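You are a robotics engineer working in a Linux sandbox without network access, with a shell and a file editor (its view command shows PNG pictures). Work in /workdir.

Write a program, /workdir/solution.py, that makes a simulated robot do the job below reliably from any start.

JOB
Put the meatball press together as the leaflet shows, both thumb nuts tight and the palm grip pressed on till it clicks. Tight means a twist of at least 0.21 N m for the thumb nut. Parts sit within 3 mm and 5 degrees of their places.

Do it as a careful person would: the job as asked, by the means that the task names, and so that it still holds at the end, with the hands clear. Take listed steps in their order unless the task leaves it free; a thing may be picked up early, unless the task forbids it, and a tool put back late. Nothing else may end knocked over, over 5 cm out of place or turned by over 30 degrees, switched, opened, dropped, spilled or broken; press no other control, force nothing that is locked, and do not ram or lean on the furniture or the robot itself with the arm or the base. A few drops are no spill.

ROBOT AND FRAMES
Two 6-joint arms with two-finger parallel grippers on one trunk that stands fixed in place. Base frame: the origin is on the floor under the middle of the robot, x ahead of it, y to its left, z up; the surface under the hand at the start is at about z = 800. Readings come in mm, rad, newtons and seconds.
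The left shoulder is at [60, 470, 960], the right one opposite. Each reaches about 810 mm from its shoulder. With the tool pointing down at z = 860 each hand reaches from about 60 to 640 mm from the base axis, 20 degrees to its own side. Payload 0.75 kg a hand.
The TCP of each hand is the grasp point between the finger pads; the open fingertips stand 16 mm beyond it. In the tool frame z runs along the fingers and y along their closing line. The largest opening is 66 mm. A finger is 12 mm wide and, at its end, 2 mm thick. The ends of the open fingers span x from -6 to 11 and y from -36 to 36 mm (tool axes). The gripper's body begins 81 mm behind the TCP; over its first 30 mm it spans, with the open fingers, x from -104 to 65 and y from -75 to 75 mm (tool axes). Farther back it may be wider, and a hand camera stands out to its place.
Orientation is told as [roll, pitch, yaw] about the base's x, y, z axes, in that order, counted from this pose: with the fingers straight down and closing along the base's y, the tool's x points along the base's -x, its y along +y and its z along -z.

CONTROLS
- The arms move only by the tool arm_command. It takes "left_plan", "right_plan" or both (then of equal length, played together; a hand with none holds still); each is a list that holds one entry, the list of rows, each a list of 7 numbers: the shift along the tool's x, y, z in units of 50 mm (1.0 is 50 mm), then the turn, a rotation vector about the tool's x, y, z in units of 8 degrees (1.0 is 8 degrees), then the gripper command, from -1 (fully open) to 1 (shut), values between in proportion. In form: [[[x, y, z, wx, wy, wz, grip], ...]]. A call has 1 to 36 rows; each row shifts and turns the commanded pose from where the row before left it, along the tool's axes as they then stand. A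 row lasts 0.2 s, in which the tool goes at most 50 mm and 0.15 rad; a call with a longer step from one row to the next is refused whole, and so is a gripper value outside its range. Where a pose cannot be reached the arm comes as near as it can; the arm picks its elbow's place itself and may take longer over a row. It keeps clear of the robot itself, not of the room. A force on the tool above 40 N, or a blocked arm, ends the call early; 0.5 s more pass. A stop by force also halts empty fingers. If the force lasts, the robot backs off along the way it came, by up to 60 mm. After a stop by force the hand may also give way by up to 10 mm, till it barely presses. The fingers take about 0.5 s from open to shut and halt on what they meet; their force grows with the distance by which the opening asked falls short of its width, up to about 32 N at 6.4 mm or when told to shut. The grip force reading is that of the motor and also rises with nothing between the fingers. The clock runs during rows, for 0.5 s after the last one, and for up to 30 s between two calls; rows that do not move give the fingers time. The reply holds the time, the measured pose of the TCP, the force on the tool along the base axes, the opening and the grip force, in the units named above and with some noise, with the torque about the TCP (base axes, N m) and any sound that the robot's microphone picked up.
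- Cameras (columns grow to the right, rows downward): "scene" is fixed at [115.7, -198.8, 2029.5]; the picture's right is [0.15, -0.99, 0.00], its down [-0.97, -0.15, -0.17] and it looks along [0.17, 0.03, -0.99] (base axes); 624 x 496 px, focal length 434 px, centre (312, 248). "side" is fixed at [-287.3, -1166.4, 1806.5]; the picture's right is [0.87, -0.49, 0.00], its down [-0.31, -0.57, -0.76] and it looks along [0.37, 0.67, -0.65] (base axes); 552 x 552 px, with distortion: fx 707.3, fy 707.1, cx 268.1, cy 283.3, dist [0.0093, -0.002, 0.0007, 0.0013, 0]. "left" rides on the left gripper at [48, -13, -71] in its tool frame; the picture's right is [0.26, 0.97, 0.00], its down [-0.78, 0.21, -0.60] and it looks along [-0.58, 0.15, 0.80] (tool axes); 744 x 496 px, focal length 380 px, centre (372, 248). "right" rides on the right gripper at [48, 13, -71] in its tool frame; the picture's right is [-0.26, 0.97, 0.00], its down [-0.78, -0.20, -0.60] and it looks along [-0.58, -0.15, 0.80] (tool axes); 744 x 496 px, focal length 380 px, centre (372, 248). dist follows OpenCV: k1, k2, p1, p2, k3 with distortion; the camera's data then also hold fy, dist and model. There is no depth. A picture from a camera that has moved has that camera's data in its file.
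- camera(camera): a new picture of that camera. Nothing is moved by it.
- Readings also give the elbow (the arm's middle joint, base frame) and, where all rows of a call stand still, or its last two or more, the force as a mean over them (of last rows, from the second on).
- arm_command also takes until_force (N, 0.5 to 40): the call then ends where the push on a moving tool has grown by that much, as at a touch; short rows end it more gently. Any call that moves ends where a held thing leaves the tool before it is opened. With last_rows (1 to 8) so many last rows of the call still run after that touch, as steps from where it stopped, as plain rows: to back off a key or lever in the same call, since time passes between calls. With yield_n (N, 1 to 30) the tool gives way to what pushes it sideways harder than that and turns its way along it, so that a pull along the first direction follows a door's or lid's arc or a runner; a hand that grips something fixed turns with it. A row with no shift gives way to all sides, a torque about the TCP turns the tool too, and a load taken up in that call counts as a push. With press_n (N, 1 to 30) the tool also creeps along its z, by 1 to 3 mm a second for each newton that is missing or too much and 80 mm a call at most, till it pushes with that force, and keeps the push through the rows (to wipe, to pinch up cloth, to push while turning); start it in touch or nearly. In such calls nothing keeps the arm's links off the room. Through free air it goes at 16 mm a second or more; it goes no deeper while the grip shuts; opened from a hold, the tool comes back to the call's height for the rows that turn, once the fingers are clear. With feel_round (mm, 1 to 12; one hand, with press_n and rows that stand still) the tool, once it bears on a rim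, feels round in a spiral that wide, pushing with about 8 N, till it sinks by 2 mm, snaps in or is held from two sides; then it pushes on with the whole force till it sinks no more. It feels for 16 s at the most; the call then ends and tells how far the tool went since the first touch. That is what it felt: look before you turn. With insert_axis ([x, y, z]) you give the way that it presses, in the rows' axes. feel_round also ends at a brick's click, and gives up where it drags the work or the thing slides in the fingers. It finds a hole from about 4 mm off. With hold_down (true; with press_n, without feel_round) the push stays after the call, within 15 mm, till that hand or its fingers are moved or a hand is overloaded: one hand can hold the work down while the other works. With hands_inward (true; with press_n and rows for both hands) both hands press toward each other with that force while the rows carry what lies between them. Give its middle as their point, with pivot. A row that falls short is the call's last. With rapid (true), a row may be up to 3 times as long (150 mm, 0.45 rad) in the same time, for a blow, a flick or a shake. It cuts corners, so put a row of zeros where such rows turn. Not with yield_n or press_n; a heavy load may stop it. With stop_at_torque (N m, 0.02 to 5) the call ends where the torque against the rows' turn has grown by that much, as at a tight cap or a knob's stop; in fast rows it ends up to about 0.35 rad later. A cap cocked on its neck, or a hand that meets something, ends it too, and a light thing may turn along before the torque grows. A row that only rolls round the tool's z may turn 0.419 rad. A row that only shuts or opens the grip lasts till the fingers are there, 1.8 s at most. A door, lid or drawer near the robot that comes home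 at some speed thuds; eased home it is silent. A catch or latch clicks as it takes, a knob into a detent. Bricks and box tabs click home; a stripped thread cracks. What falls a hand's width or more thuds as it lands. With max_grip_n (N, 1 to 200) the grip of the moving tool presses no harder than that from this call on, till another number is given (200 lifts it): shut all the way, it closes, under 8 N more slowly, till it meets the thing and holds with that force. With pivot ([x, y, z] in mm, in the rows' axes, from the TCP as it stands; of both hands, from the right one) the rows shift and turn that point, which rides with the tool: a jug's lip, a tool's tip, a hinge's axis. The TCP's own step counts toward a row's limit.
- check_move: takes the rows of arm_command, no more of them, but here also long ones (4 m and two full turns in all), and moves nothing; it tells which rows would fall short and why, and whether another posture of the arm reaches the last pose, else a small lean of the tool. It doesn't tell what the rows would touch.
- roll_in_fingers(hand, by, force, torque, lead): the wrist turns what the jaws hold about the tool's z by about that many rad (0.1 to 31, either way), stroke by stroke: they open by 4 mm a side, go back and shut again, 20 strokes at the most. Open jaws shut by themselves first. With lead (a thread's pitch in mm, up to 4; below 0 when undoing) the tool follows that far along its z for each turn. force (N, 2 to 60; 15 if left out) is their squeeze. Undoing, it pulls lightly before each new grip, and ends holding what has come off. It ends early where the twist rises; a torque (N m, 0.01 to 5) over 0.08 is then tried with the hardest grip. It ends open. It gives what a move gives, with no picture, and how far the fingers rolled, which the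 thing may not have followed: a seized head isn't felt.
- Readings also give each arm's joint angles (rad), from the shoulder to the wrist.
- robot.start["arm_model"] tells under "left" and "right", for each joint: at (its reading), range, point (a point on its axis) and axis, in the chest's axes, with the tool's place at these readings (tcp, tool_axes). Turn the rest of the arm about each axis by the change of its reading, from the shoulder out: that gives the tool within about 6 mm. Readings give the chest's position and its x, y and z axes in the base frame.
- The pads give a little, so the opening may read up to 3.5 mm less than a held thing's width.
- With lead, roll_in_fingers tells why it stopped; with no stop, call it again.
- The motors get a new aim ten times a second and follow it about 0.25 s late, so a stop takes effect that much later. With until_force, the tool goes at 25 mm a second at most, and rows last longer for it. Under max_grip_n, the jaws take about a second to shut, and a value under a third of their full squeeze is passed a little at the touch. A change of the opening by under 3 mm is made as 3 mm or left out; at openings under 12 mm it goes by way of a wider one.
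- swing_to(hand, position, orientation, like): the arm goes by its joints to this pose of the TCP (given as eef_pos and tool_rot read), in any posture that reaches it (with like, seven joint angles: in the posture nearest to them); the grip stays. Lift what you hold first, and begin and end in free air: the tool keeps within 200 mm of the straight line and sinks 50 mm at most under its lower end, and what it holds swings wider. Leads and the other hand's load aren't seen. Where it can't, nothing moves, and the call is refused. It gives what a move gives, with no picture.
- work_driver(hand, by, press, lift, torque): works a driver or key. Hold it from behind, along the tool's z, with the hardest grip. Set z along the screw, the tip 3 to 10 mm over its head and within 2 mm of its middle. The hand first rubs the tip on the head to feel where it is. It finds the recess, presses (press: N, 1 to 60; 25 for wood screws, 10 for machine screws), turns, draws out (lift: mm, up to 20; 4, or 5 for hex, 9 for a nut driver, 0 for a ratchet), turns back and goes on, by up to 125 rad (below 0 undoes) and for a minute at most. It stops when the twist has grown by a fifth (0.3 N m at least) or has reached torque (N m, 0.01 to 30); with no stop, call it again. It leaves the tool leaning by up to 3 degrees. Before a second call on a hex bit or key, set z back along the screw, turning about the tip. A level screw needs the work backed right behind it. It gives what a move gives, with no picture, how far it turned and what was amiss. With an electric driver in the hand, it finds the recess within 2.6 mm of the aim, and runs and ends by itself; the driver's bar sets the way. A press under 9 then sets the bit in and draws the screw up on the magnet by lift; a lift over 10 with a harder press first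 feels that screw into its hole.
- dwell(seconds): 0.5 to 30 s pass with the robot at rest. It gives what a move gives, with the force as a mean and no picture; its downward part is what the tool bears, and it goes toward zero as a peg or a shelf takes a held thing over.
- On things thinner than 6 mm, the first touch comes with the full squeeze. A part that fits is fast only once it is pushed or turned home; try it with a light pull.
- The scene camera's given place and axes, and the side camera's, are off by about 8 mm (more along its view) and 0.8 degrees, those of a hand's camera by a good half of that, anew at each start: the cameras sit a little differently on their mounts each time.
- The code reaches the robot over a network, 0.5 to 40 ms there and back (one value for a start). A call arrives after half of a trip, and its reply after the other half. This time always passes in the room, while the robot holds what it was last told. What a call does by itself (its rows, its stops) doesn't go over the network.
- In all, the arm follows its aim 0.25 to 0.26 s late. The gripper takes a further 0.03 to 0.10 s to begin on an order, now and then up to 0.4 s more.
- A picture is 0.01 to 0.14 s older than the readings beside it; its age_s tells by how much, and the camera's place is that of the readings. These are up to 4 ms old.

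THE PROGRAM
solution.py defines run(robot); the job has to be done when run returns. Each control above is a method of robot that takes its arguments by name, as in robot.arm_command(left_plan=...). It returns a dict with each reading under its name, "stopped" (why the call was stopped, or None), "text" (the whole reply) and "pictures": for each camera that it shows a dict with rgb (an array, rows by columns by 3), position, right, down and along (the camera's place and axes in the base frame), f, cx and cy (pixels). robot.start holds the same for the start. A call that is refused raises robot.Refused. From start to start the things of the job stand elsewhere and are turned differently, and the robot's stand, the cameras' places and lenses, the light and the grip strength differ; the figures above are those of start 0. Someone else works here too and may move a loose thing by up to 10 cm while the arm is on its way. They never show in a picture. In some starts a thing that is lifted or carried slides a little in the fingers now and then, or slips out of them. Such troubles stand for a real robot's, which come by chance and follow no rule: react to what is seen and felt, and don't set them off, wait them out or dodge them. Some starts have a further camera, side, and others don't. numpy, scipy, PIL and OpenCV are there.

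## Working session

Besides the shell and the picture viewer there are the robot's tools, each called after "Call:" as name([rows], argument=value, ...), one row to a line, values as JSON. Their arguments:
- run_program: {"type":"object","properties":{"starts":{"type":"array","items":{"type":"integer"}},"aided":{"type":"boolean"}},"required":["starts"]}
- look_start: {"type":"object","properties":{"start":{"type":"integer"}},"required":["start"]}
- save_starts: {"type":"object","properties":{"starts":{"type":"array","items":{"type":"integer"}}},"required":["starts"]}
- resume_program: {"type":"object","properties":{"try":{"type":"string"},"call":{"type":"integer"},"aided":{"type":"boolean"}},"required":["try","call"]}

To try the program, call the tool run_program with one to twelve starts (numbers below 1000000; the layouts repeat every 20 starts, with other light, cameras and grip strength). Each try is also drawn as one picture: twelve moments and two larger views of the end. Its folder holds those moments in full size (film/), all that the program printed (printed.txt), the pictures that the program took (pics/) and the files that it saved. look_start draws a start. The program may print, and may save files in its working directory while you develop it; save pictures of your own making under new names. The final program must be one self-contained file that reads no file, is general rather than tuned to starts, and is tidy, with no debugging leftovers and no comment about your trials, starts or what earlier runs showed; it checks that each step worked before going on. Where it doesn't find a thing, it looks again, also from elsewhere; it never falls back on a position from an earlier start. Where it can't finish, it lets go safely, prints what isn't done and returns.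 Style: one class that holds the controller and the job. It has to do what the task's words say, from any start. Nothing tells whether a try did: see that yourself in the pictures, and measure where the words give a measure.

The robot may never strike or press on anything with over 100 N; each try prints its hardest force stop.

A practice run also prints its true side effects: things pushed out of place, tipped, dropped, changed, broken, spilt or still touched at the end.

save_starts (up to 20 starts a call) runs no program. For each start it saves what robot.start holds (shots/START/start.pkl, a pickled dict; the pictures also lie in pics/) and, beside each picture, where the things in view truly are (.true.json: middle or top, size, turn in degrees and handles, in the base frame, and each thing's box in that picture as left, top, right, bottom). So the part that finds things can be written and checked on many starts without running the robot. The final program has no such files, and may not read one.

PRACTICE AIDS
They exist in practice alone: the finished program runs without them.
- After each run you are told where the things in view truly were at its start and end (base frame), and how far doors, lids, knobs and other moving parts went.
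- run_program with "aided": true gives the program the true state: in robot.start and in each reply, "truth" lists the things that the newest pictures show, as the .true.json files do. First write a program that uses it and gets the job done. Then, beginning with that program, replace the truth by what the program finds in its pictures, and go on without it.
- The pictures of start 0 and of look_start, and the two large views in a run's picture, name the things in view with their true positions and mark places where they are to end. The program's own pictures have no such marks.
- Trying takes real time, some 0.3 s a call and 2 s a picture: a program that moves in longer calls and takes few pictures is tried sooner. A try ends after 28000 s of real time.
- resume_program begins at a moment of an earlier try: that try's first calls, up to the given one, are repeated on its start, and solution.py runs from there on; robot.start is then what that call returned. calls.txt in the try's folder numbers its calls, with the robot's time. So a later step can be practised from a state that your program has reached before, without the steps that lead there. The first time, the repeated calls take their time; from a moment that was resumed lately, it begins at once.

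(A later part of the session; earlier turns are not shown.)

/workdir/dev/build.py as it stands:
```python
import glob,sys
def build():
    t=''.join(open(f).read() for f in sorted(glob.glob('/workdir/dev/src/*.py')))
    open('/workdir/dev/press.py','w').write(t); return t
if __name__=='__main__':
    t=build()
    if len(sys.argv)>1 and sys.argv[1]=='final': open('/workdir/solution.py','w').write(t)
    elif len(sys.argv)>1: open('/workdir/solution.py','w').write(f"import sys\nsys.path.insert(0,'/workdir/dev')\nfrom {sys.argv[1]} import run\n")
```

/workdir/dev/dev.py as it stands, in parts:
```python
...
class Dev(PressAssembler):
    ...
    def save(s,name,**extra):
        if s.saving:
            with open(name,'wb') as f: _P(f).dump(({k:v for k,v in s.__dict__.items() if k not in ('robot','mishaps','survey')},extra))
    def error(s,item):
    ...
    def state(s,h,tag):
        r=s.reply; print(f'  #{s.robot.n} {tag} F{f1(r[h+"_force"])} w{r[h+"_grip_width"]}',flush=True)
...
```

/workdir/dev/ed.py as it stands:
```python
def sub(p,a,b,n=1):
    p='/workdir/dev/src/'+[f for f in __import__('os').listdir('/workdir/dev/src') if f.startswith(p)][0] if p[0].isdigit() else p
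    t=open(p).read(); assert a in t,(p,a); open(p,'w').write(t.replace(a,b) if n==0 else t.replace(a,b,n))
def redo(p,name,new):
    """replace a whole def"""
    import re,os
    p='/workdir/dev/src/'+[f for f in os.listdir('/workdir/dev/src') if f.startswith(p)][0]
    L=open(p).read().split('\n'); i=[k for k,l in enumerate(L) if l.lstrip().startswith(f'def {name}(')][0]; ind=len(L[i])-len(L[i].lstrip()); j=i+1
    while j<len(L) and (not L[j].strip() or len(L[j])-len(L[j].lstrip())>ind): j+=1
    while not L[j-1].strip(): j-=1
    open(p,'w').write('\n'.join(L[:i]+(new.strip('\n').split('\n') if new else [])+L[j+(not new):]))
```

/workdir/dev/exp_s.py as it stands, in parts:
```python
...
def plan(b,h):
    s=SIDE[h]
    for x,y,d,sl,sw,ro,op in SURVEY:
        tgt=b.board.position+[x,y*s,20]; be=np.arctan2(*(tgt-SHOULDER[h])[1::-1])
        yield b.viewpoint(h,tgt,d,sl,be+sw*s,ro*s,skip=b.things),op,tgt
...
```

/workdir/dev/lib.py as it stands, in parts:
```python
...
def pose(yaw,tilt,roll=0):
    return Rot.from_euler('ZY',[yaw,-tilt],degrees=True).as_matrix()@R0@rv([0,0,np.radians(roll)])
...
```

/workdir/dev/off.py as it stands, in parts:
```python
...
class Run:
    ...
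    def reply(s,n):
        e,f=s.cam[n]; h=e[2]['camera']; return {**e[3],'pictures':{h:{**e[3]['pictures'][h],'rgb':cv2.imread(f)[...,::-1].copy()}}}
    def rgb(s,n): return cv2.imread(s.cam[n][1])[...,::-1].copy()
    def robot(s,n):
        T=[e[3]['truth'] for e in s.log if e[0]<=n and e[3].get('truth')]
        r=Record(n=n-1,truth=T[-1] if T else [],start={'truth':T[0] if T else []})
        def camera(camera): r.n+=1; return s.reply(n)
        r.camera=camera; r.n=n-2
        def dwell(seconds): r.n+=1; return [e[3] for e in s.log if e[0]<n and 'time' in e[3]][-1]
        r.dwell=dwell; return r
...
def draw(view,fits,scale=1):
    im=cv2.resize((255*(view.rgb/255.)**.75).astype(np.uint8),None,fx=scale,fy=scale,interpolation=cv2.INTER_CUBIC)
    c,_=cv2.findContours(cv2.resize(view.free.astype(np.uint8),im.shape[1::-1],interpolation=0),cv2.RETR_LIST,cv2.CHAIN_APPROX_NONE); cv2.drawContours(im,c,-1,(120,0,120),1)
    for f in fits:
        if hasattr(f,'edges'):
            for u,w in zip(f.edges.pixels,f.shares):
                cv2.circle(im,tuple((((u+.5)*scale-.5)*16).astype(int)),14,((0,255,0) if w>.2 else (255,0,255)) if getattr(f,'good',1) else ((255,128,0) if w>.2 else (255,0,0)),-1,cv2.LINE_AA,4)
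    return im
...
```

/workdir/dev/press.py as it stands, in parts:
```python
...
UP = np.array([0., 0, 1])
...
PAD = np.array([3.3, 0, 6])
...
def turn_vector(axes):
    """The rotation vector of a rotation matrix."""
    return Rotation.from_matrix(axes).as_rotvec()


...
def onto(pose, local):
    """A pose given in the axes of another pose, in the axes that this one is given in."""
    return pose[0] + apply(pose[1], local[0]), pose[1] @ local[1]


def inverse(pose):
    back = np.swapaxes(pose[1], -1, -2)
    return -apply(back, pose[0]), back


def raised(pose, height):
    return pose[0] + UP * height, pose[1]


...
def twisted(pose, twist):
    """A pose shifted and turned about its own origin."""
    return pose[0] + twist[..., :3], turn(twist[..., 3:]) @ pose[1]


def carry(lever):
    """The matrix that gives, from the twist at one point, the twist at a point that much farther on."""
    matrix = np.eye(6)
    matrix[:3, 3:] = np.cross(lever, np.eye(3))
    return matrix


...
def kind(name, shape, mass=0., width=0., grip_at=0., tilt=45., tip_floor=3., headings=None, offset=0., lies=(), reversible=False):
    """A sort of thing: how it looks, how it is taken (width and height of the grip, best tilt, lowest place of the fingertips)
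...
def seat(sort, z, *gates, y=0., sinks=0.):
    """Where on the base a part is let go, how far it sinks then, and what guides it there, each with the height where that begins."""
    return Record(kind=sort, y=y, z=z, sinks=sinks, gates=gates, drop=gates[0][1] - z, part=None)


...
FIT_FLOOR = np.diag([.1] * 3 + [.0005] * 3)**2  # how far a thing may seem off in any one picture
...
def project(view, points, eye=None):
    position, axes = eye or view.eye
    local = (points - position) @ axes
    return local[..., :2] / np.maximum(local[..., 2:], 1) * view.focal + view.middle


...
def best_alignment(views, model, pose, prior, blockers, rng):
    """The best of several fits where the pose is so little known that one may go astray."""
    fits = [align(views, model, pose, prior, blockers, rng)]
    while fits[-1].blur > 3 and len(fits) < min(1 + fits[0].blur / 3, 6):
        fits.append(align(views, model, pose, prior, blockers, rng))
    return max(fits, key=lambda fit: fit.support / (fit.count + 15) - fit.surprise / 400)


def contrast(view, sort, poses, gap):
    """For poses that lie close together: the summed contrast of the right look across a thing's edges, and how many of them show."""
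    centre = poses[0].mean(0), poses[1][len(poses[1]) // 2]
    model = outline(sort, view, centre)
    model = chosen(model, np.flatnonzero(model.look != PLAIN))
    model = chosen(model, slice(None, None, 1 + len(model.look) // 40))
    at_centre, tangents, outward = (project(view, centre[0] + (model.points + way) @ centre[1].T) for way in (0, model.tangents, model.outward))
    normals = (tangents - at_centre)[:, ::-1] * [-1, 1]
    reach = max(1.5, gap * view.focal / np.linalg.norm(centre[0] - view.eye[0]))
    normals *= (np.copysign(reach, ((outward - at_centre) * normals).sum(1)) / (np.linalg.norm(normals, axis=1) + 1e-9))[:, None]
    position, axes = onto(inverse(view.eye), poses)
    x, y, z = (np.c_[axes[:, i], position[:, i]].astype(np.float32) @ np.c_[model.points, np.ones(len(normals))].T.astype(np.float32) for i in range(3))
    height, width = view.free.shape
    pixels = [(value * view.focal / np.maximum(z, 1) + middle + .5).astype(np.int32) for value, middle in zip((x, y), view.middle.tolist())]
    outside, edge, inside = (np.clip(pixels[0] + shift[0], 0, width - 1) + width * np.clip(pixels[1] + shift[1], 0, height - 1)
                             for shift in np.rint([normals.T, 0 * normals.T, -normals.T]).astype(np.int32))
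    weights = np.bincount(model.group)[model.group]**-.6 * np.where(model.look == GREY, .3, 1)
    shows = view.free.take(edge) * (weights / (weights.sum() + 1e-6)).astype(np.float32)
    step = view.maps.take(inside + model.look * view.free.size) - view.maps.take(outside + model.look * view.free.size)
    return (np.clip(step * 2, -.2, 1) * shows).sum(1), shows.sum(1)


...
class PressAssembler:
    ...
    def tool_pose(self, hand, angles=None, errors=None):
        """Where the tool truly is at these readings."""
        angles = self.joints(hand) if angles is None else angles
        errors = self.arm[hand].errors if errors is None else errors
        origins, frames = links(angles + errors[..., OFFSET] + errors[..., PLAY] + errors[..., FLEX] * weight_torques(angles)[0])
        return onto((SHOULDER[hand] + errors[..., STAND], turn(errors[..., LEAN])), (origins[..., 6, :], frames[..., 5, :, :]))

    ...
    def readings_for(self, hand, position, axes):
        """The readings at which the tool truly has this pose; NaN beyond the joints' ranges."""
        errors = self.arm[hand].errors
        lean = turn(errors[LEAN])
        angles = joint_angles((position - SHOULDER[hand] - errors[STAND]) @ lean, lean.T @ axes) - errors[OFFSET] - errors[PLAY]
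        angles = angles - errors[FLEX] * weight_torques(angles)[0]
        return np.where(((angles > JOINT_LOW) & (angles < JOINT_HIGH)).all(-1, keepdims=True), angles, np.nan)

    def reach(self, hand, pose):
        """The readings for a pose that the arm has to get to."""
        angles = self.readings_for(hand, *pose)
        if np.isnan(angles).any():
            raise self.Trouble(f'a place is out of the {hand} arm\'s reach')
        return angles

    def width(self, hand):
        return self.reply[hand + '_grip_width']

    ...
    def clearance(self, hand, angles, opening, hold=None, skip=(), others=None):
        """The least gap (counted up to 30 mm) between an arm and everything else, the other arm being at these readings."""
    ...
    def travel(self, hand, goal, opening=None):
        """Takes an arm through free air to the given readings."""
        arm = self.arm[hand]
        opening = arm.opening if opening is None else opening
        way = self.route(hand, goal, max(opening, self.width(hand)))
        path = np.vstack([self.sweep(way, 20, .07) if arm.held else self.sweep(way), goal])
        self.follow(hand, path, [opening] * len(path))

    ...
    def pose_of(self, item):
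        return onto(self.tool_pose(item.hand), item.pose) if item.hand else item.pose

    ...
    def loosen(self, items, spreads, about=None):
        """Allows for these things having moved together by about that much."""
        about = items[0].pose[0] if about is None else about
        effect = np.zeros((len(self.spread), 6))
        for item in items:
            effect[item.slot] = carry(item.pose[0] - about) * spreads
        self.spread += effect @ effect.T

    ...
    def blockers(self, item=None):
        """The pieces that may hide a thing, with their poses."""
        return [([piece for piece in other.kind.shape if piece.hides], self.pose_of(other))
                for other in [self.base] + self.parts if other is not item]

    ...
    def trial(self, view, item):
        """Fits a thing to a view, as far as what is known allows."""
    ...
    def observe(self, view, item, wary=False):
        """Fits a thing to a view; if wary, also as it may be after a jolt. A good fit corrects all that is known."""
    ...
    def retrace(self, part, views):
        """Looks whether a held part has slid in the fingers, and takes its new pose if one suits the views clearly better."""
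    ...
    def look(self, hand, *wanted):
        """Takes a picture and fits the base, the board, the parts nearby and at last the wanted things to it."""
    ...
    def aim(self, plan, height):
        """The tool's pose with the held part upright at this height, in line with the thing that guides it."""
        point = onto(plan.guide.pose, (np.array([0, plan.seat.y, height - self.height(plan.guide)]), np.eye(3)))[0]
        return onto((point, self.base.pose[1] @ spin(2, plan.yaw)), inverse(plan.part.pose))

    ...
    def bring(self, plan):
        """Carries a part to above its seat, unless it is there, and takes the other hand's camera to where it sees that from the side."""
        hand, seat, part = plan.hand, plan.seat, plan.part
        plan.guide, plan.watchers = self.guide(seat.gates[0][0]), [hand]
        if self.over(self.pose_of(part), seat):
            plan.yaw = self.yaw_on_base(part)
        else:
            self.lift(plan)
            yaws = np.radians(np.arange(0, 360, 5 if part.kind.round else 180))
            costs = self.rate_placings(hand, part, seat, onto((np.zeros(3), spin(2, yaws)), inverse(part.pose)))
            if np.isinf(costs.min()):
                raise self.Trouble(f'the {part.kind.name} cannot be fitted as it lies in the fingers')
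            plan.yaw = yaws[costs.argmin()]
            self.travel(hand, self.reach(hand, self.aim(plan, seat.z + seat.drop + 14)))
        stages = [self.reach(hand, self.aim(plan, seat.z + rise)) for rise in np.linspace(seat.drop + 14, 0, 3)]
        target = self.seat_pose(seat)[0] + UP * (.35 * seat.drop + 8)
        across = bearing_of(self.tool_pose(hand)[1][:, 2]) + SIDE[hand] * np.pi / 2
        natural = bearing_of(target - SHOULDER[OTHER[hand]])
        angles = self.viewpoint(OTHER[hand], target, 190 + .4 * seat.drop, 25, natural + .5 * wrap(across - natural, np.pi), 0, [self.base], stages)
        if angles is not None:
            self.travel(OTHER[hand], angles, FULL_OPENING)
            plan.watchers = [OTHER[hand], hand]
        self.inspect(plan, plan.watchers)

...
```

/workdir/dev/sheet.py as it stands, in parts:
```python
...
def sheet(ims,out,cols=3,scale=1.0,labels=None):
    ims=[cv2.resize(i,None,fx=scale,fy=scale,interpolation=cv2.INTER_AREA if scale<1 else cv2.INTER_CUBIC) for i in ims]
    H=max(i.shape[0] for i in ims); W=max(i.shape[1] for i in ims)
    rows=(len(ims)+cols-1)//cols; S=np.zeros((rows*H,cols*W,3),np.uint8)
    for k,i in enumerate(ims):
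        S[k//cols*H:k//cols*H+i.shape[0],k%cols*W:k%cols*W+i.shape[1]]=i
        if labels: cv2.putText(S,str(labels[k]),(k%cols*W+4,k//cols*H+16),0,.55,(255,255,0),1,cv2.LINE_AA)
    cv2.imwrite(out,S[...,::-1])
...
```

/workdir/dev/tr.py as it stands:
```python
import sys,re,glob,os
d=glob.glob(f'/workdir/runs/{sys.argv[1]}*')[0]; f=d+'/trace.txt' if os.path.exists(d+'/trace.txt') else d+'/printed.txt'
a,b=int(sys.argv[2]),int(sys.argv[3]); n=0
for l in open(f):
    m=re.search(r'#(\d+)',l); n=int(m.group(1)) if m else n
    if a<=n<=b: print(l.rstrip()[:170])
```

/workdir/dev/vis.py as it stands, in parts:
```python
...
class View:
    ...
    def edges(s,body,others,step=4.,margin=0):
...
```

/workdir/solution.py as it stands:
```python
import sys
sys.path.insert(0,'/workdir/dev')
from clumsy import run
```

```bash
cd /workdir/dev; cat dev.py clumsy.py; cat off.py; cat t_slide.py; cat two.py
```

```text
import pickle,time,sys,traceback,os
from press import *
import press
np.set_printoptions(precision=1,suppress=True,linewidth=200)
KINDS={'catch cup':CUP,'short spacer':SHORT_SPACER,'cradle plate':CRADLE,'brass die':DIE,'seal ring':RING,'press barrel':BARREL,'press plunger':PLUNGER,'long spacer':LONG_SPACER,'bridge bar':BRIDGE,'thumb nut':NUT,'palm grip':PALM_GRIP}
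def _kinds(): return {k:v for k,v in vars(press).items() if isinstance(v,Record) and hasattr(v,'shape') and hasattr(v,'mass')}
class _P(pickle.Pickler):
    def persistent_id(s,o):
        if isinstance(o,Record) and hasattr(o,'mass'):
            for k,v in _kinds().items():
                if v is o: return k
class _U(pickle.Unpickler):
    def persistent_load(s,k): return _kinds()[k]
def f1(v): return '('+','.join(f'{x:.1f}' for x in v).replace('-0.0','0').replace('.0','')+')'
class Tap:
    def __init__(s,robot,n=0): s.r=robot; s.start=robot.start; s.Refused=robot.Refused; s.n=n; s.log=[]; s.truth=robot.start.get('truth',[]); s.last=None
    def __getattr__(s,k):
        def f(**a):
            s.n+=1; r=getattr(s.r,k)(**a)
            if k=='camera': s.last=r
            s.log.append((s.n,k,a,{**r,'pictures':{c:{x:y for x,y in p.items() if x!='rgb'} for c,p in r.get('pictures',{}).items()}}))
            if r.get('truth'): s.truth=r['truth']
            if r.get('stopped'): print(f'  #{s.n} STOPPED',r['stopped'])
            if 'heard' in r.get('text',''): print(f'  #{s.n} HEARD',r['text'].partition('heard:')[2][:60].split('\n')[0])
            return r
        return f
class Dev(PressAssembler):
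    saving=True
    def save(s,name,**extra):
        if s.saving:
            with open(name,'wb') as f: _P(f).dump(({k:v for k,v in s.__dict__.items() if k not in ('robot','mishaps','survey')},extra))
    def error(s,item):
        T=s.robot.truth; b=[t for t in T if t['name']=='press base']
        if b: s.tb=b[0]
        c=[t for t in T if KINDS.get(t['name']) is item.kind]
        if not c or not hasattr(s,'tb'): return ''
        P,R=s.pose_of(item); mine=(P+R[:,2]*item.kind.height/2-s.base.pose[0])@s.base.pose[1]
        rel=[(np.array(t['centre'])-[*s.tb['centre'][:2],809])@spin(2,np.radians(s.tb['yaw']+90)) for t in c]
        i=np.argmin([np.linalg.norm(r-mine) for r in rel])
        return f'at{f1(mine)} e{f1(mine-rel[i])} t{np.degrees(np.arccos(min(R[2,2],1))):.0f}/{c[i]["tilt"]}'
    def look(s,hand,*wanted):
        n=s.robot.n+2; s.save(f'look_{n}.pkl',hand=hand,wanted=wanted); t0=time.time()
        v=super().look(hand,*wanted)
        q=lambda f:f'{f.quality*100:.0f}/{f.support:.0f}/s{f.surprise:.0f}'+('' if f.good else '!') if f.count else '-'
        bad=[f'{p.kind.name}:{q(p.fit)}' for p in s.parts if hasattr(p,'fit') and p.fit.count>25 and not p.fit.good and not any(p is w for w in wanted) and getattr(p.fit,'told',0)==0]
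        for p in s.parts:
            if hasattr(p,'fit'): p.fit.told=1
        print(f'  #{n} {hand[0]} B{q(s.base.fit)}',*[f'{q(w.fit)} {s.error(w)}' for w in wanted],*bad,flush=True)
        return v
    def view_from(s,hand):
        v=super().view_from(hand); v.n=s.robot.n; return v
    def state(s,h,tag):
        r=s.reply; print(f'  #{s.robot.n} {tag} F{f1(r[h+"_force"])} w{r[h+"_grip_width"]}',flush=True)
    def wiggle(s,plan,start,end,radius):
        super().wiggle(plan,start,end,radius); s.state(plan.hand,f'wiggle {radius} to {end:.0f}: {s.height(plan.part):.1f}')
    def release(s,plan):
        s.state(plan.hand,f'release at {s.height(plan.part):.1f}'); super().release(plan)
    def take(s,plan):
        z=plan.grip[1][:,2]; style=np.degrees([bearing_of(z),np.arccos(-z[2]),np.pi*(plan.grip[1][2,0]>1e-6)])
        print(f'== {plan.part.kind.name} {plan.hand} {f1(style)} y{plan.seat.y:.0f} cost {plan.cost:.1f} #{s.robot.n} t{s.reply["time"]:.0f} real {time.time()-T0:.0f}',flush=True); super().take(plan)
    def fit_part(s):
        s.save(f'state_{s.robot.n}.pkl'); super().fit_part()
    def tighten(s,nut):
        s.save(f'state_{s.robot.n}.pkl'); print(f'== tighten y{nut.seat.y} #{s.robot.n} real {time.time()-T0:.0f}'); super().tighten(nut); print('   ',nut.strokes.hand,np.degrees(nut.strokes.tilt),np.degrees(nut.strokes.headings))
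    def swing(s,nut,a,b):
        t=super().swing(nut,a,b)
        if b<a: s.tw.append(t)
        return t
    def stroke(s,nut):
        s.tw=[]; r=super().stroke(nut); c=[t for t in s.robot.truth if t['name']=='thumb nut' and abs(t['centre'][1]-nut.pose[0][1])<30]
        print(f'    #{s.robot.n}',' '.join(f'{t*100:.0f}' for t in s.tw),*[(t['foot_top_z'][0]-809,t['yaw']) for t in c],f'{nut.strokes.height:.1f}',flush=True); return r
    def candidates(s,*a):
        f=super().candidates(*a); FITS.extend(f); return f
    def find(s,views,*a):
        s.save(f'find_{s.robot.n}.pkl',views=[Record(n=v.n,hand=v.hand,angles=v.angles,opening=v.opening,balls=v.balls) for v in views],a=a)
        n=len(s.parts); FITS.clear(); super().find(views,*a); t=s.robot.truth
        if n==0: s.robot.truth=s.robot.start.get('truth',[])
        for p in s.parts[n:]: print('  FOUND' if n else '  found',p.kind.name,max(f'{f.merit:.2f}' for f in FITS if f.pose is p.pose),s.error(p))
        s.robot.truth=t; print('  missing',[k.name for k in s.unknown_parts()],f'real {time.time()-T0:.0f}',flush=True)
FITS=[]
T0=time.time()
def load_state(path,robot,cls=Dev):
    d,extra=_U(open(path,'rb')).load(); b=cls.__new__(cls); b.__dict__.update(d); b.robot=robot; b.mishaps=b.Trouble,getattr(robot,'Refused',b.Trouble); return b,Record(**extra)
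def guarded(f,n=0):
    def run(robot):
        t=Tap(robot,n); out=sys.stdout; sys.stdout=open('trace.txt','w',buffering=1)
        try: f(t)
        except Exception: traceback.print_exc(file=sys.stdout,limit=-3)
        print(f'end #{t.n} real {time.time()-T0:.0f}'); pickle.dump(t.log,open('log.pkl','wb')); sys.stdout=out
        for l in open('trace.txt'):
            if any(k in l for k in ('Trouble','Error','FOUND','end #','Giving','Not done','together','DROP')) and 'raise' not in l: print(l.strip()[:120])
    return run
run=guarded(lambda t:Dev(t).work())
def resumed(path,n):
    def f(t):
        b,_=load_state(f'/workdir/runs/{path}/state_{n}.pkl',t); b.reply=t.start; b.survey=lambda:None; b.work()
    return guarded(f,n)
class Clumsy(Dev):
    """drops parts on purpose in mid-carry"""
    share=.3
    def bring(s,plan):
        if not hasattr(s,'dice'): s.dice=np.random.default_rng(int(abs(sum(s.robot.start['left_eef_pos'])*10))); s.dropped=[]
        s.armed=plan.part.kind.name not in s.dropped and len(s.tried)==1 and s.dice.random()<s.share
        try: super().bring(plan)
        finally: s.armed=False
    def follow(s,hand,path,openings=None,touching=False,push=0.):
        a=s.arm[hand]
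        if getattr(s,'armed',0) and a.held and len(path)>10:
            s.armed=False; k=int(s.dice.integers(1,len(path)-2)); sort=a.held.kind; s.dropped.append(sort.name)
            super().follow(hand,path[:k+2],[0]*k+[min(sort.width+10,66)]*2,True); z=s.height(a.held); s.grip(hand,min(sort.width+10,66),3); s.grip(hand,0,4)
            print(f'  DROP #{s.robot.n} {sort.name} row {k}/{len(path)} from {z:.0f} w{s.width(hand)}'); raise s.Trouble('injected')
        return super().follow(hand,path,openings,touching,push)
from dev import *
run=guarded(lambda t:Clumsy(t).work())
"""offline replays of looks and finds of a run"""
from dev import *
import glob,json
from sheet import sheet
class Run:
    def __init__(s,name):
        s.dir=glob.glob(f'/workdir/runs/{name}*')[0]; s.log=pickle.load(open(s.dir+'/log.pkl','rb'))
        cams=[e for e in s.log if e[1]=='camera']; files=sorted((f for f in glob.glob(s.dir+'/pics/*.png') if not os.path.basename(f).startswith('000')),key=lambda f:int(os.path.basename(f).split('_')[0]))
        files=files[len(files)-len(cams):]
        s.cam={e[0]:(e,f) for e,f in zip(cams,files)}
        assert all(f.endswith(e[2]['camera']+'.png') for e,f in s.cam.values()),'picture order'
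        s.looks=sorted(int(f.split('_')[-1][:-4]) for f in glob.glob(s.dir+'/look_*.pkl'))
    def reply(s,n):
        e,f=s.cam[n]; h=e[2]['camera']; return {**e[3],'pictures':{h:{**e[3]['pictures'][h],'rgb':cv2.imread(f)[...,::-1].copy()}}}
    def rgb(s,n): return cv2.imread(s.cam[n][1])[...,::-1].copy()
    def robot(s,n):
        T=[e[3]['truth'] for e in s.log if e[0]<=n and e[3].get('truth')]
        r=Record(n=n-1,truth=T[-1] if T else [],start={'truth':T[0] if T else []})
        def camera(camera): r.n+=1; return s.reply(n)
        r.camera=camera; r.n=n-2
        def dwell(seconds): r.n+=1; return [e[3] for e in s.log if e[0]<n and 'time' in e[3]][-1]
        r.dwell=dwell; return r
    def state(s,n,kind='look'):
        b,e=load_state(f'{s.dir}/{kind}_{n}.pkl',s.robot(n)); b.saving=False; return b,e
    def look(s,n):
        b,e=s.state(n); v=b.look(e.hand,*e.wanted); v.rgb=s.rgb(n); return b,e,v
    def find(s,n):
        b,e=s.state(n,'find'); views=[]
        for o in e.views:
            v=prepare(s.reply(o.n)['pictures'][o.hand]); v.__dict__.update(vars(o)); v.rgb=s.rgb(o.n); b.cover_fingers(v); v.eye=b.eye_pose(v.hand,v.angles); views.append(v)
        return b,e,views
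def draw(view,fits,scale=1):
    im=cv2.resize((255*(view.rgb/255.)**.75).astype(np.uint8),None,fx=scale,fy=scale,interpolation=cv2.INTER_CUBIC)
    c,_=cv2.findContours(cv2.resize(view.free.astype(np.uint8),im.shape[1::-1],interpolation=0),cv2.RETR_LIST,cv2.CHAIN_APPROX_NONE); cv2.drawContours(im,c,-1,(120,0,120),1)
    for f in fits:
        if hasattr(f,'edges'):
            for u,w in zip(f.edges.pixels,f.shares):
                cv2.circle(im,tuple((((u+.5)*scale-.5)*16).astype(int)),14,((0,255,0) if w>.2 else (255,0,255)) if getattr(f,'good',1) else ((255,128,0) if w>.2 else (255,0,0)),-1,cv2.LINE_AA,4)
    return im
if __name__=='__main__':
    # off.py RUN looks [crop px] [cols]
    R=Run(sys.argv[1]); ims=[]; ns=list(eval(sys.argv[2])); crop=int(sys.argv[3]) if len(sys.argv)>3 else 0
    for n in ns:
        b,e,v=R.look(n); fits=[i.fit for i in [b.base,b.board]+b.parts if hasattr(i,'fit') and (any(i is w for w in (*e.wanted,b.base,b.board)) or not i.hand and np.linalg.norm(i.pose[0]-v.eye[0])<330)]
        if crop:
            k=500/crop; im=draw(v,fits,k); w=e.wanted[0]; P,Q=b.pose_of(w); c=project(v,P+Q[:,2]*w.kind.height/2)*k
            ims.append(cv2.getRectSubPix(im,(500,500),tuple(map(float,c))))
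        else: ims.append(draw(v,fits))
    sheet(ims,'/workdir/v/a.png',int(sys.argv[4]) if len(sys.argv)>4 else (3 if crop else 2),1,ns)
"""replays inspects of old runs (one look per hand, wanted = held part), optionally with a made-up slide"""
from off import *
import io,contextlib
def inspects(R):
    out=[]; prev=None
    for n in R.looks:
        b,e=R.state(n)
        if e.wanted and e.wanted[0].hand:
            if prev and n-prev[0]<=2 and prev[1]!=e.hand and len(out[-1])==1 and not any(x[1]=='arm_command' and prev[0]<x[0]<n for x in R.log): out[-1].append(n)
            else: out.append([n])
            prev=(n,e.hand)
    return out
def replay(R,ns,shift):
    b,e=R.state(ns[0]); part=e.wanted[0]; b.tried=[]
    for a in b.arm.values(): a.free=False
    hands=[R.cam[n][0][2]['camera'] for n in ns]; seq=iter(ns); b.rest=lambda:None; b.robot.camera=lambda camera:R.reply(next(seq)); b.robot.truth=R.robot(ns[-1]).truth
    tool=b.tool_pose(part.hand); part.pose=(part.pose[0]+np.array([0,0,shift])@tool[1],part.pose[1]); t0=time.time()
    with contextlib.redirect_stdout(io.StringIO()):
        views=[b.look(h) for h in hands]; before=part.pose; b.retrace(part,views); moved=np.linalg.norm(onto(before,(part.kind.middle,np.eye(3)))[0]-onto(part.pose,(part.kind.middle,np.eye(3)))[0])
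        for v in views: b.observe(v,part)
    s=b.error(part); err=np.linalg.norm(eval(s.split(' e')[1].split(' ')[0])) if s else -1
    return part.kind.name,moved,err,time.time()-t0
if __name__=='__main__':
    shift=float(sys.argv[1]); stride=int(sys.argv[2])
    for spec in sys.argv[3:]:
        run,_,ns=spec.partition(':'); R=Run(run); L=eval(ns) if ns else inspects(R)[::stride]; res=[(ns,*replay(R,ns,shift)) for ns in L]
        print(run,len(res),f'{np.mean([r[4] for r in res]):.1f}s',*[f'{r[0]}{r[1][:9]} m{r[2]:.0f} e{r[3]:.0f};' for r in res if spec!=run or r[3]>3.5 or (shift==0 and r[2]>0)],flush=True)
from off import *
ims=[];lab=[]
for spec in sys.argv[2:]:
    run,ns=spec.split(':'); R=Run(run); crop=int(sys.argv[1])
    for n in eval(ns):
        b,e,v=R.look(n); w=e.wanted[0]; k=400/crop; im=draw(v,[w.fit,b.base.fit],k); P,Q=b.pose_of(w); c=project(v,P+Q[:,2]*w.kind.height/2)*k
        ims.append(cv2.getRectSubPix(im,(400,400),tuple(map(float,c)))); lab.append(n)
sheet(ims,'/workdir/v/a.png',min(len(ims),3),1,lab)
```

```bash
cd /workdir/dev; export OPENBLAS_NUM_THREADS=1; cat > t_fa.py <<'E'
from t_slide import *
import press
R=Run(sys.argv[1]); ns=eval(sys.argv[2]); shift=float(sys.argv[3]) if len(sys.argv)>3 else 0
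b,e=R.state(ns[0]); part=e.wanted[0]; b.tried=[]
for a in b.arm.values(): a.free=False
hands=[R.cam[n][0][2]['camera'] for n in ns]; seq=iter(ns); b.rest=lambda:None; b.robot.camera=lambda camera:R.reply(next(seq)); b.robot.truth=R.robot(ns[-1]).truth
views=[b.look(h) for h in hands]
for v,n in zip(views,ns): v.rgb=R.rgb(n)
ims=[]
def show():
    for v in views:
        f=b.trial(v,part); print(f'{f.support:.0f}/{f.count:.0f} s{f.surprise:.0f}',end='  '); k=400/300; im=draw(v,[f],k); P,Q=b.pose_of(part); c=project(v,P+Q[:,2]*part.kind.height/2)*k
        ims.append(cv2.getRectSubPix(im,(500,400),tuple(map(float,c))))
    print(b.error(part))
show(); b.retrace(part,views); show()
sheet(ims,'/workdir/v/a.png',2,1,list(range(len(ims))))
E
python3 t_fa.py 030_start3 '[205,206]'; python3 tr.py 030_start3 180 230
```

```text
  #205 r B47/77/s0
  #205 l B32/15/s0
26/47 s23  24/60 s9  at(0.7,-0.9,165.6) e(0.7,0.1,0.6) t0/6
25/45 s0  43/75 s1  at(0.1,-0.4,165.4) e(0.1,0.6,0.4) t5/6
  #186 r B42/92/s2 46/39/s1 at(0.8,-0.5,204.5) e(-0.2,-0.5,0.5) t1/0
  #187 l B45/12/s3 63/63/s2 at(0.8,0,204.4) e(-0.2,0,0.4) t1/0
  #196 wiggle 0 to 179: 173.7 F(11.4,-19.9,0.6) w55.3
  #197 r B48/86/s1 46/27/s1 at(0.1,0.2,181.1) e(0.1,0.2,0.1) t0/0
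  #198 l B33/19/s1 60/43/s3 at(-0.1,-0.2,180.9) e(-0.1,-0.2,-0.1) t0/0
  #202 wiggle 0 to 160: 168.4 F(1.3,-4.5,4.2) w55.3
  #203 wiggle 2 to 160: 168.2 F(1,-1.1,0) w55.3
  #204 wiggle 3.5 to 158: 158.1 F(2.5,-5.4,-3.6) w55.3
  #205 r B47/77/s0 55/26/s23 at(0,-0.8,165.7) e(0,0.2,0.7) t5/6
  #206 l B34/17/s0 66/64/s2 at(-2,-0.8,162.2) e(-2,0.2,-2.8) t13/6
  #208 wiggle 1.2 to 69: 78.1 F(0.9,-3,-1.8) w55.3
  #209 wiggle 2.5 to 67: 73.7 F(-2.2,5.4,-1.5) w55.3
  #209 release at 73.7 F(-2.2,5.4,-1.5) w55.3
  #213 r B35/63/s1 89/62/s1 at(0.1,0,79.5) e(0.1,1,0.5) t0/0
  #214 l B40/28/s0 74/43/s3 at(0,-0.5,79.6) e(0,0.5,0.6) t0/0
== brass die right (60,35,0) y0 cost 2.6 #214 t353 real 713
  #217 r B73/19/s1 63/95/s2 at(64.9,-150,13.9) e(-0.1,0,0.9) t0/0
  #220 r B85/7/s0 58/83/s1 at(65,-149.8,14) e(0,0.2,1) t0/0
  #224 r B79/17/s1 63/75/s0 at(62.7,-150.6,48.5) e(-0.3,0.4,0.5) t1/1
  #228 l B50/64/s4 45/24/s4 at(1.3,-1.7,121.5) e(0.3,0.3,0.5) t2/2
  #229 r B38/29/s1 56/66/s2 at(1.1,-1.7,121.4) e(0.1,0.3,0.4) t2/2
```

View /workdir/v/a.png

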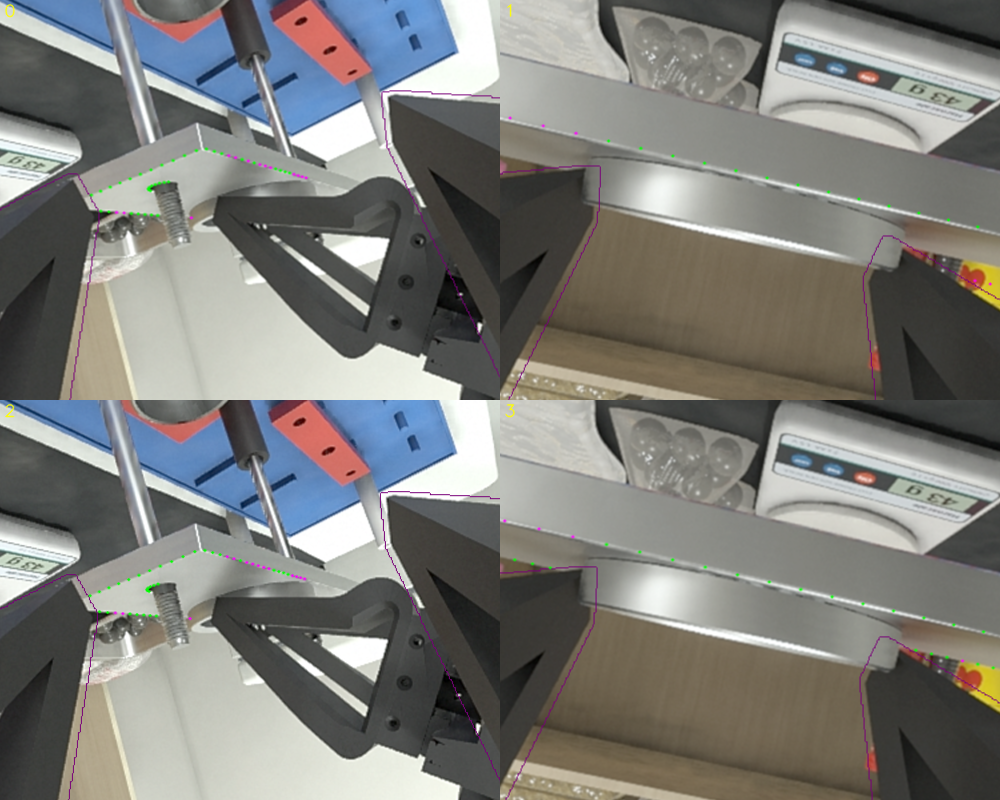

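```bash
cd /workdir/dev; export OPENBLAS_NUM_THREADS=1; cat > t_fa2.py <<'E'
from t_slide import *
import press
R=Run(sys.argv[1]); ns=eval(sys.argv[2]); shift=float(sys.argv[3]) if len(sys.argv)>3 else 0
for seed in range(8):
    b,e=R.state(ns[0]); part=e.wanted[0]; b.tried=[]; b.rng=np.random.default_rng(seed)
    for a in b.arm.values(): a.free=False
    hands=[R.cam[n][0][2]['camera'] for n in ns]; seq=iter(ns); b.rest=lambda:None; b.robot.camera=lambda camera:R.reply(next(seq)); b.robot.truth=R.robot(ns[-1]).truth
    with contextlib.redirect_stdout(io.StringIO()): views=[b.look(h) for h in hands]
    def show():
        for v in views:
            f=b.trial(v,part); print(f'{f.support:.0f}/{f.count:.0f} s{f.surprise:.0f}',end='  ')
        print(b.error(part),end=' | ')
    show(); b.retrace(part,views); show()
    for v in views: b.observe(v,part)
    print(b.error(part))
E
python3 t_fa2.py 030_start3 '[205,206]'
```

```text
26/47 s23  24/60 s9  at(0.7,-0.9,165.6) e(0.7,0.1,0.6) t0/6 | 20/60 s11  69/109 s0  at(-11.8,0.6,164.3) e(-11.8,1.6,-0.7) t13/6 | at(-9.1,0.5,166.4) e(-9.1,1.5,1.4) t6/6
26/47 s23  24/60 s9  at(0.7,-0.9,165.6) e(0.7,0.1,0.6) t0/6 | 26/46 s0  44/77 s1  at(0.1,-0.4,165.4) e(0.1,0.6,0.4) t5/6 | at(-0.2,-0.9,165.7) e(-0.2,0.1,0.7) t5/6
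26/47 s23  24/60 s9  at(0.7,-0.9,165.6) e(0.7,0.1,0.6) t0/6 | 19/60 s11  69/108 s0  at(-12.2,0.5,164.5) e(-12.2,1.5,-0.5) t13/6 | at(-9.2,0.2,166.5) e(-9.2,1.2,1.5) t6/6
26/47 s23  24/60 s9  at(0.7,-0.9,165.6) e(0.7,0.1,0.6) t0/6 | 25/45 s0  44/77 s1  at(0.1,-0.4,165.4) e(0.1,0.6,0.4) t6/6 | at(-0.3,-0.9,165.7) e(-0.3,0.1,0.7) t6/6
26/47 s23  24/60 s9  at(0.7,-0.9,165.6) e(0.7,0.1,0.6) t0/6 | 26/46 s0  43/75 s1  at(0.2,-0.4,165.4) e(0.2,0.6,0.4) t6/6 | at(-0.2,-0.9,165.7) e(-0.2,0.1,0.7) t5/6
26/47 s23  24/60 s9  at(0.7,-0.9,165.6) e(0.7,0.1,0.6) t0/6 | 25/45 s0  42/75 s1  at(0.2,-0.4,165.4) e(0.2,0.6,0.4) t5/6 | at(-0.2,-0.9,165.7) e(-0.2,0.1,0.7) t5/6
26/47 s23  24/60 s9  at(0.7,-0.9,165.6) e(0.7,0.1,0.6) t0/6 | 19/60 s11  69/109 s0  at(-11.8,0.6,164.3) e(-11.8,1.6,-0.7) t13/6 | at(-9.1,0.4,166.4) e(-9.1,1.4,1.4) t6/6
26/47 s23  24/60 s9  at(0.7,-0.9,165.6) e(0.7,0.1,0.6) t0/6 | 26/46 s0  43/75 s1  at(0.1,-0.4,165.4) e(0.1,0.6,0.4) t6/6 | at(-0.2,-0.9,165.7) e(-0.2,0.1,0.7) t6/6
```

```bash
cd /workdir/dev; export OPENBLAS_NUM_THREADS=1; cp -r src src_032; python3 - <<'E'
from ed import *
redo('40','retrace','''
    def retrace(self, part, views):
        """Looks whether a held part has slid in the fingers, and takes its new pose if one suits the views clearly better."""
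        def merit(pose):
            part.pose = pose
            return np.mean([(fit.support - fit.surprise / 4) / (fit.count + 20) for fit in (self.trial(view, part) for view in views)])

        tool, before, calm = self.tool_pose(part.hand), part.pose, self.spread.copy()
        best, found = merit(before) + .1, None
        if best > .55:
            return
        twist = np.kron(np.eye(2), tool[1]) @ carry(before[0] - PAD) * [4, .7, 4, .02, .14, .03]
        self.loosen([part], [.5, .3, .5, .005, .01, .005], PAD)
        for down, ahead in ((0, 0), (8, 0), (16, 0), (24, 0), (-8, 0), (0, 9), (0, -9)):
            start = raised(onto(tool, before), -down)
            start = start[0] + np.cross(UP, tool[1][:, 1]) * ahead, start[1]
            fit = best_alignment(views, partial(outline, part.kind), start, twist @ twist.T + FIT_FLOOR, self.blockers(part), self.rng)
            if fit.count:
                score = merit(onto(inverse(tool), twisted(start, fit.twist))) - np.linalg.norm(part.pose[0] - before[0]) / 500
                if score > best:
                    best, found = score, part.pose
        part.pose = found or before
        self.spread = calm
        if found:
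            self.loosen([part], [1.5, .7, 1.5, .02, .04, .02], PAD)
''')
E
python3 build.py; python3 t_fa2.py 030_start3 '[205,206]' | cut -d'|' -f3; ls /workdir/runs | tail -14
(python3 t_slide.py 0 1 030_start3 030_start16 > /tmp/s0.txt 2>&1 &) ; python3 t_slide.py 20 3 030_start5 030_start3; cat /tmp/s0.txt
```

```text
 at(-0.3,-0.9,165.7) e(-0.3,0.1,0.7) t6/6
 at(-0.2,-0.9,165.7) e(-0.2,0.1,0.7) t5/6
 at(-0.3,-0.9,165.7) e(-0.3,0.1,0.7) t6/6
 at(-0.3,-0.9,165.7) e(-0.3,0.1,0.7) t6/6
 at(-0.2,-0.9,165.7) e(-0.2,0.1,0.7) t5/6
 at(-0.2,-0.9,165.7) e(-0.2,0.1,0.7) t5/6
 at(-0.2,-0.9,165.7) e(-0.2,0.1,0.7) t5/6
 at(-0.2,-0.9,165.7) e(-0.2,0.1,0.7) t6/6
029_start3
029_start8
030_start0
030_start16
030_start19
030_start3
030_start5
030_start8
031_start10
031_start11
031_start12
031_start13
031_start14
031_start15
030_start5 22 2.4s [43]catch cup m5 e24; [369]long spac m0 e20; [391, 392]long spac m0 e20; [420, 421]long spac m0 e20; [444, 445]long spac m0 e20;
030_start3 25 2.2s [390]long spac m0 e20; [444]long spac m0 e20; [469, 470]long spac m0 e20;
```

```bash
cd /workdir/dev; export OPENBLAS_NUM_THREADS=1; sleep 60; cat /tmp/s0.txt; python3 - <<'E'
from ed import *
sub('40','''            return np.mean([(fit.support - fit.surprise / 4) / (fit.count + 20) for fit in (self.trial(view, part) for view in views)])
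''','''            return np.mean([even_merit(self.trial(view, part)) for view in views])
''')
sub('08','''def contrast(''','''def even_merit(fit):
    """How well a fit suits its view, with a long stretch of edge counting for no more than a short one."""
    if not fit.count:
        return 0.
    weights = fit.edges.weight * np.minimum(5 / np.bincount(fit.edges.group, fit.edges.weight)[fit.edges.group], 1)
    return (weights @ fit.shares - fit.surprise / 8) / (weights.sum() + 10)


def contrast(''')
E
python3 build.py; (python3 t_slide.py 0 1 030_start3 030_start16 030_start5 > /tmp/s0.txt 2>&1 &) ; python3 t_slide.py 14 2 030_start5 030_start3 030_start16; sleep 100; cat /tmp/s0.txt
```

```text
030_start3 73 1.6s [205, 206]cradle pl m1 e1;
030_start5 32 2.7s [43]catch cup m0 e12; [369]long spac m0 e14;
030_start3 37 2.1s [390]long spac m0 e14; [444]long spac m0 e14;
030_start16 36 2.1s [381]plunger m0 e12; [414, 415]long spac m0 e14; [435, 436]long spac m0 e14; [464]long spac m0 e15; [590]thumb nut m14 e6;
030_start3 73 2.0s [205, 206]cradle pl m1 e1;
030_start16 71 1.5s
030_start5 64 1.3s [972, 973]palm grip m9 e0;
```

```bash
cd /workdir/dev; export OPENBLAS_NUM_THREADS=1; sed -i 's/^views=\[b.look/part.pose=(part.pose[0]+np.array([0,0,shift])@b.tool_pose(part.hand)[1],part.pose[1])\nviews=[b.look/; s/s{f.surprise:.0f}/s{f.surprise:.0f} m{even_merit(f):.2f}/' t_fa.py; python3 t_fa.py 030_start16 '[414,415]' 0;  python3 t_fa.py 030_start16 '[414,415]' 14
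```

```text
  #414 r B57/99/s1
  #414 l B-
24/58 s1 m0.26  16/40 s1 m0.23  at(0.7,-64.1,240.7) e(-0.3,0.9,0.7) t1/1
24/58 s1 m0.26  16/40 s1 m0.23  at(0.7,-64.1,240.7) e(-0.3,0.9,0.7) t1/1
  #414 r B57/99/s1 plunger:13/4/s0!
  #414 l B-
17/57 s0 m0.12  14/51 s1 m0.13  at(0.7,-64.1,254.7) e(-0.3,0.9,14.7) t1/1
17/57 s0 m0.12  13/51 s1 m0.11  at(0.7,-64.1,254.7) e(-0.3,0.9,14.7) t1/1
```

View /workdir/v/a.png

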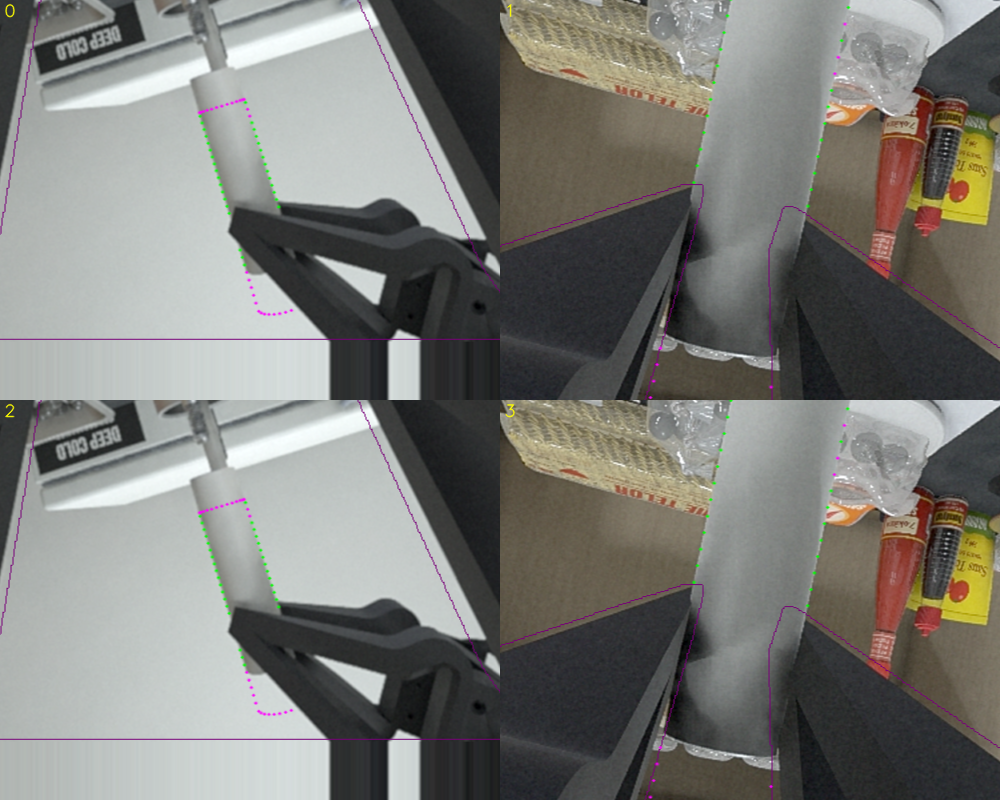

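```bash
cd /workdir/dev; export OPENBLAS_NUM_THREADS=1; python3 - <<'E'
from ed import *
sub('40','merit(before) + .1, None','1.1 * merit(before) + .04, None')
sub('40','- before[0]) / 500','- before[0]) / 700')
E
python3 build.py; (python3 t_slide.py 0 1 030_start3 030_start16 030_start5 > /tmp/s0.txt 2>&1 &) ; python3 t_slide.py 14 2 030_start5 030_start3 030_start16; sleep 110; cat /tmp/s0.txt
```

```text
030_start5 32 1.9s [43]catch cup m0 e12;
030_start3 37 2.0s
030_start16 36 1.9s [590]thumb nut m14 e6;
030_start3 73 1.6s [205, 206]cradle pl m1 e1; [353]plunger m1 e1;
030_start16 71 1.4s
```

```bash
cd /workdir/dev; export OPENBLAS_NUM_THREADS=1; cat /tmp/s0.txt | tail -1; python3 - <<'E'
from ed import *
sub('50','''            self.travel(hand, self.reach(hand, self.aim(plan, seat.z + seat.drop + 14)))
        stages = [self.reach(hand, self.aim(plan, seat.z + rise)) for rise in np.linspace(seat.drop + 14, 0, 3)]
''','''            above = np.array([self.readings_for(hand, *self.aim(plan, seat.z + seat.drop + rise)) for rise in (26, 20, 14)])
            self.travel(hand, above[np.argmax(np.minimum(self.clearance(hand, above, self.width(hand), part), 8))])
        stages = [self.arm[hand].goal] + [self.reach(hand, self.aim(plan, seat.z + share * seat.drop)) for share in (.5, 0)]
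''')
P='/workdir/dev/dev.py'
sub(P,"s.save(f'look_{n}.pkl',hand=hand,wanted=wanted)","s.save(f'look_{n}.pkl',hand=hand,wanted=wanted or getattr(s,'inspecting',()))")
sub(P,"    def view_from(s,hand):","""    def retrace(s,part,views):
        before=part.pose; super().retrace(part,views)
        if part.pose is not before: print(f'  SLID #{s.robot.n} {part.kind.name} by {np.linalg.norm(part.pose[0]-before[0]):.0f} turn {np.degrees(np.linalg.norm(turn_vector(part.pose[1]@before[1].T))):.0f}')
    def inspect(s,plan,hands):
        s.inspecting=(plan.part,)
        try: super().inspect(plan,hands)
        finally: s.inspecting=()
        f=plan.part.fit; print(f'      held {f.quality*100:.0f}/{f.support:.0f}/s{f.surprise:.0f}'+('' if f.good else '!'),s.error(plan.part),flush=True)
    def view_from(s,hand):""")
sub(P,"'together','DROP')","'together','DROP','SLID')")
E
python3 build.py dev; cat ../solution.py; df -h /workdir | tail -1; du -sh /workdir/runs
```

```text
030_start5 64 1.5s [972, 973]palm grip m9 e0;
import sys
sys.path.insert(0,'/workdir/dev')
from dev import run
/dev/vda        252G  5.1G   77G   7% /
3.6G	/workdir/runs
```

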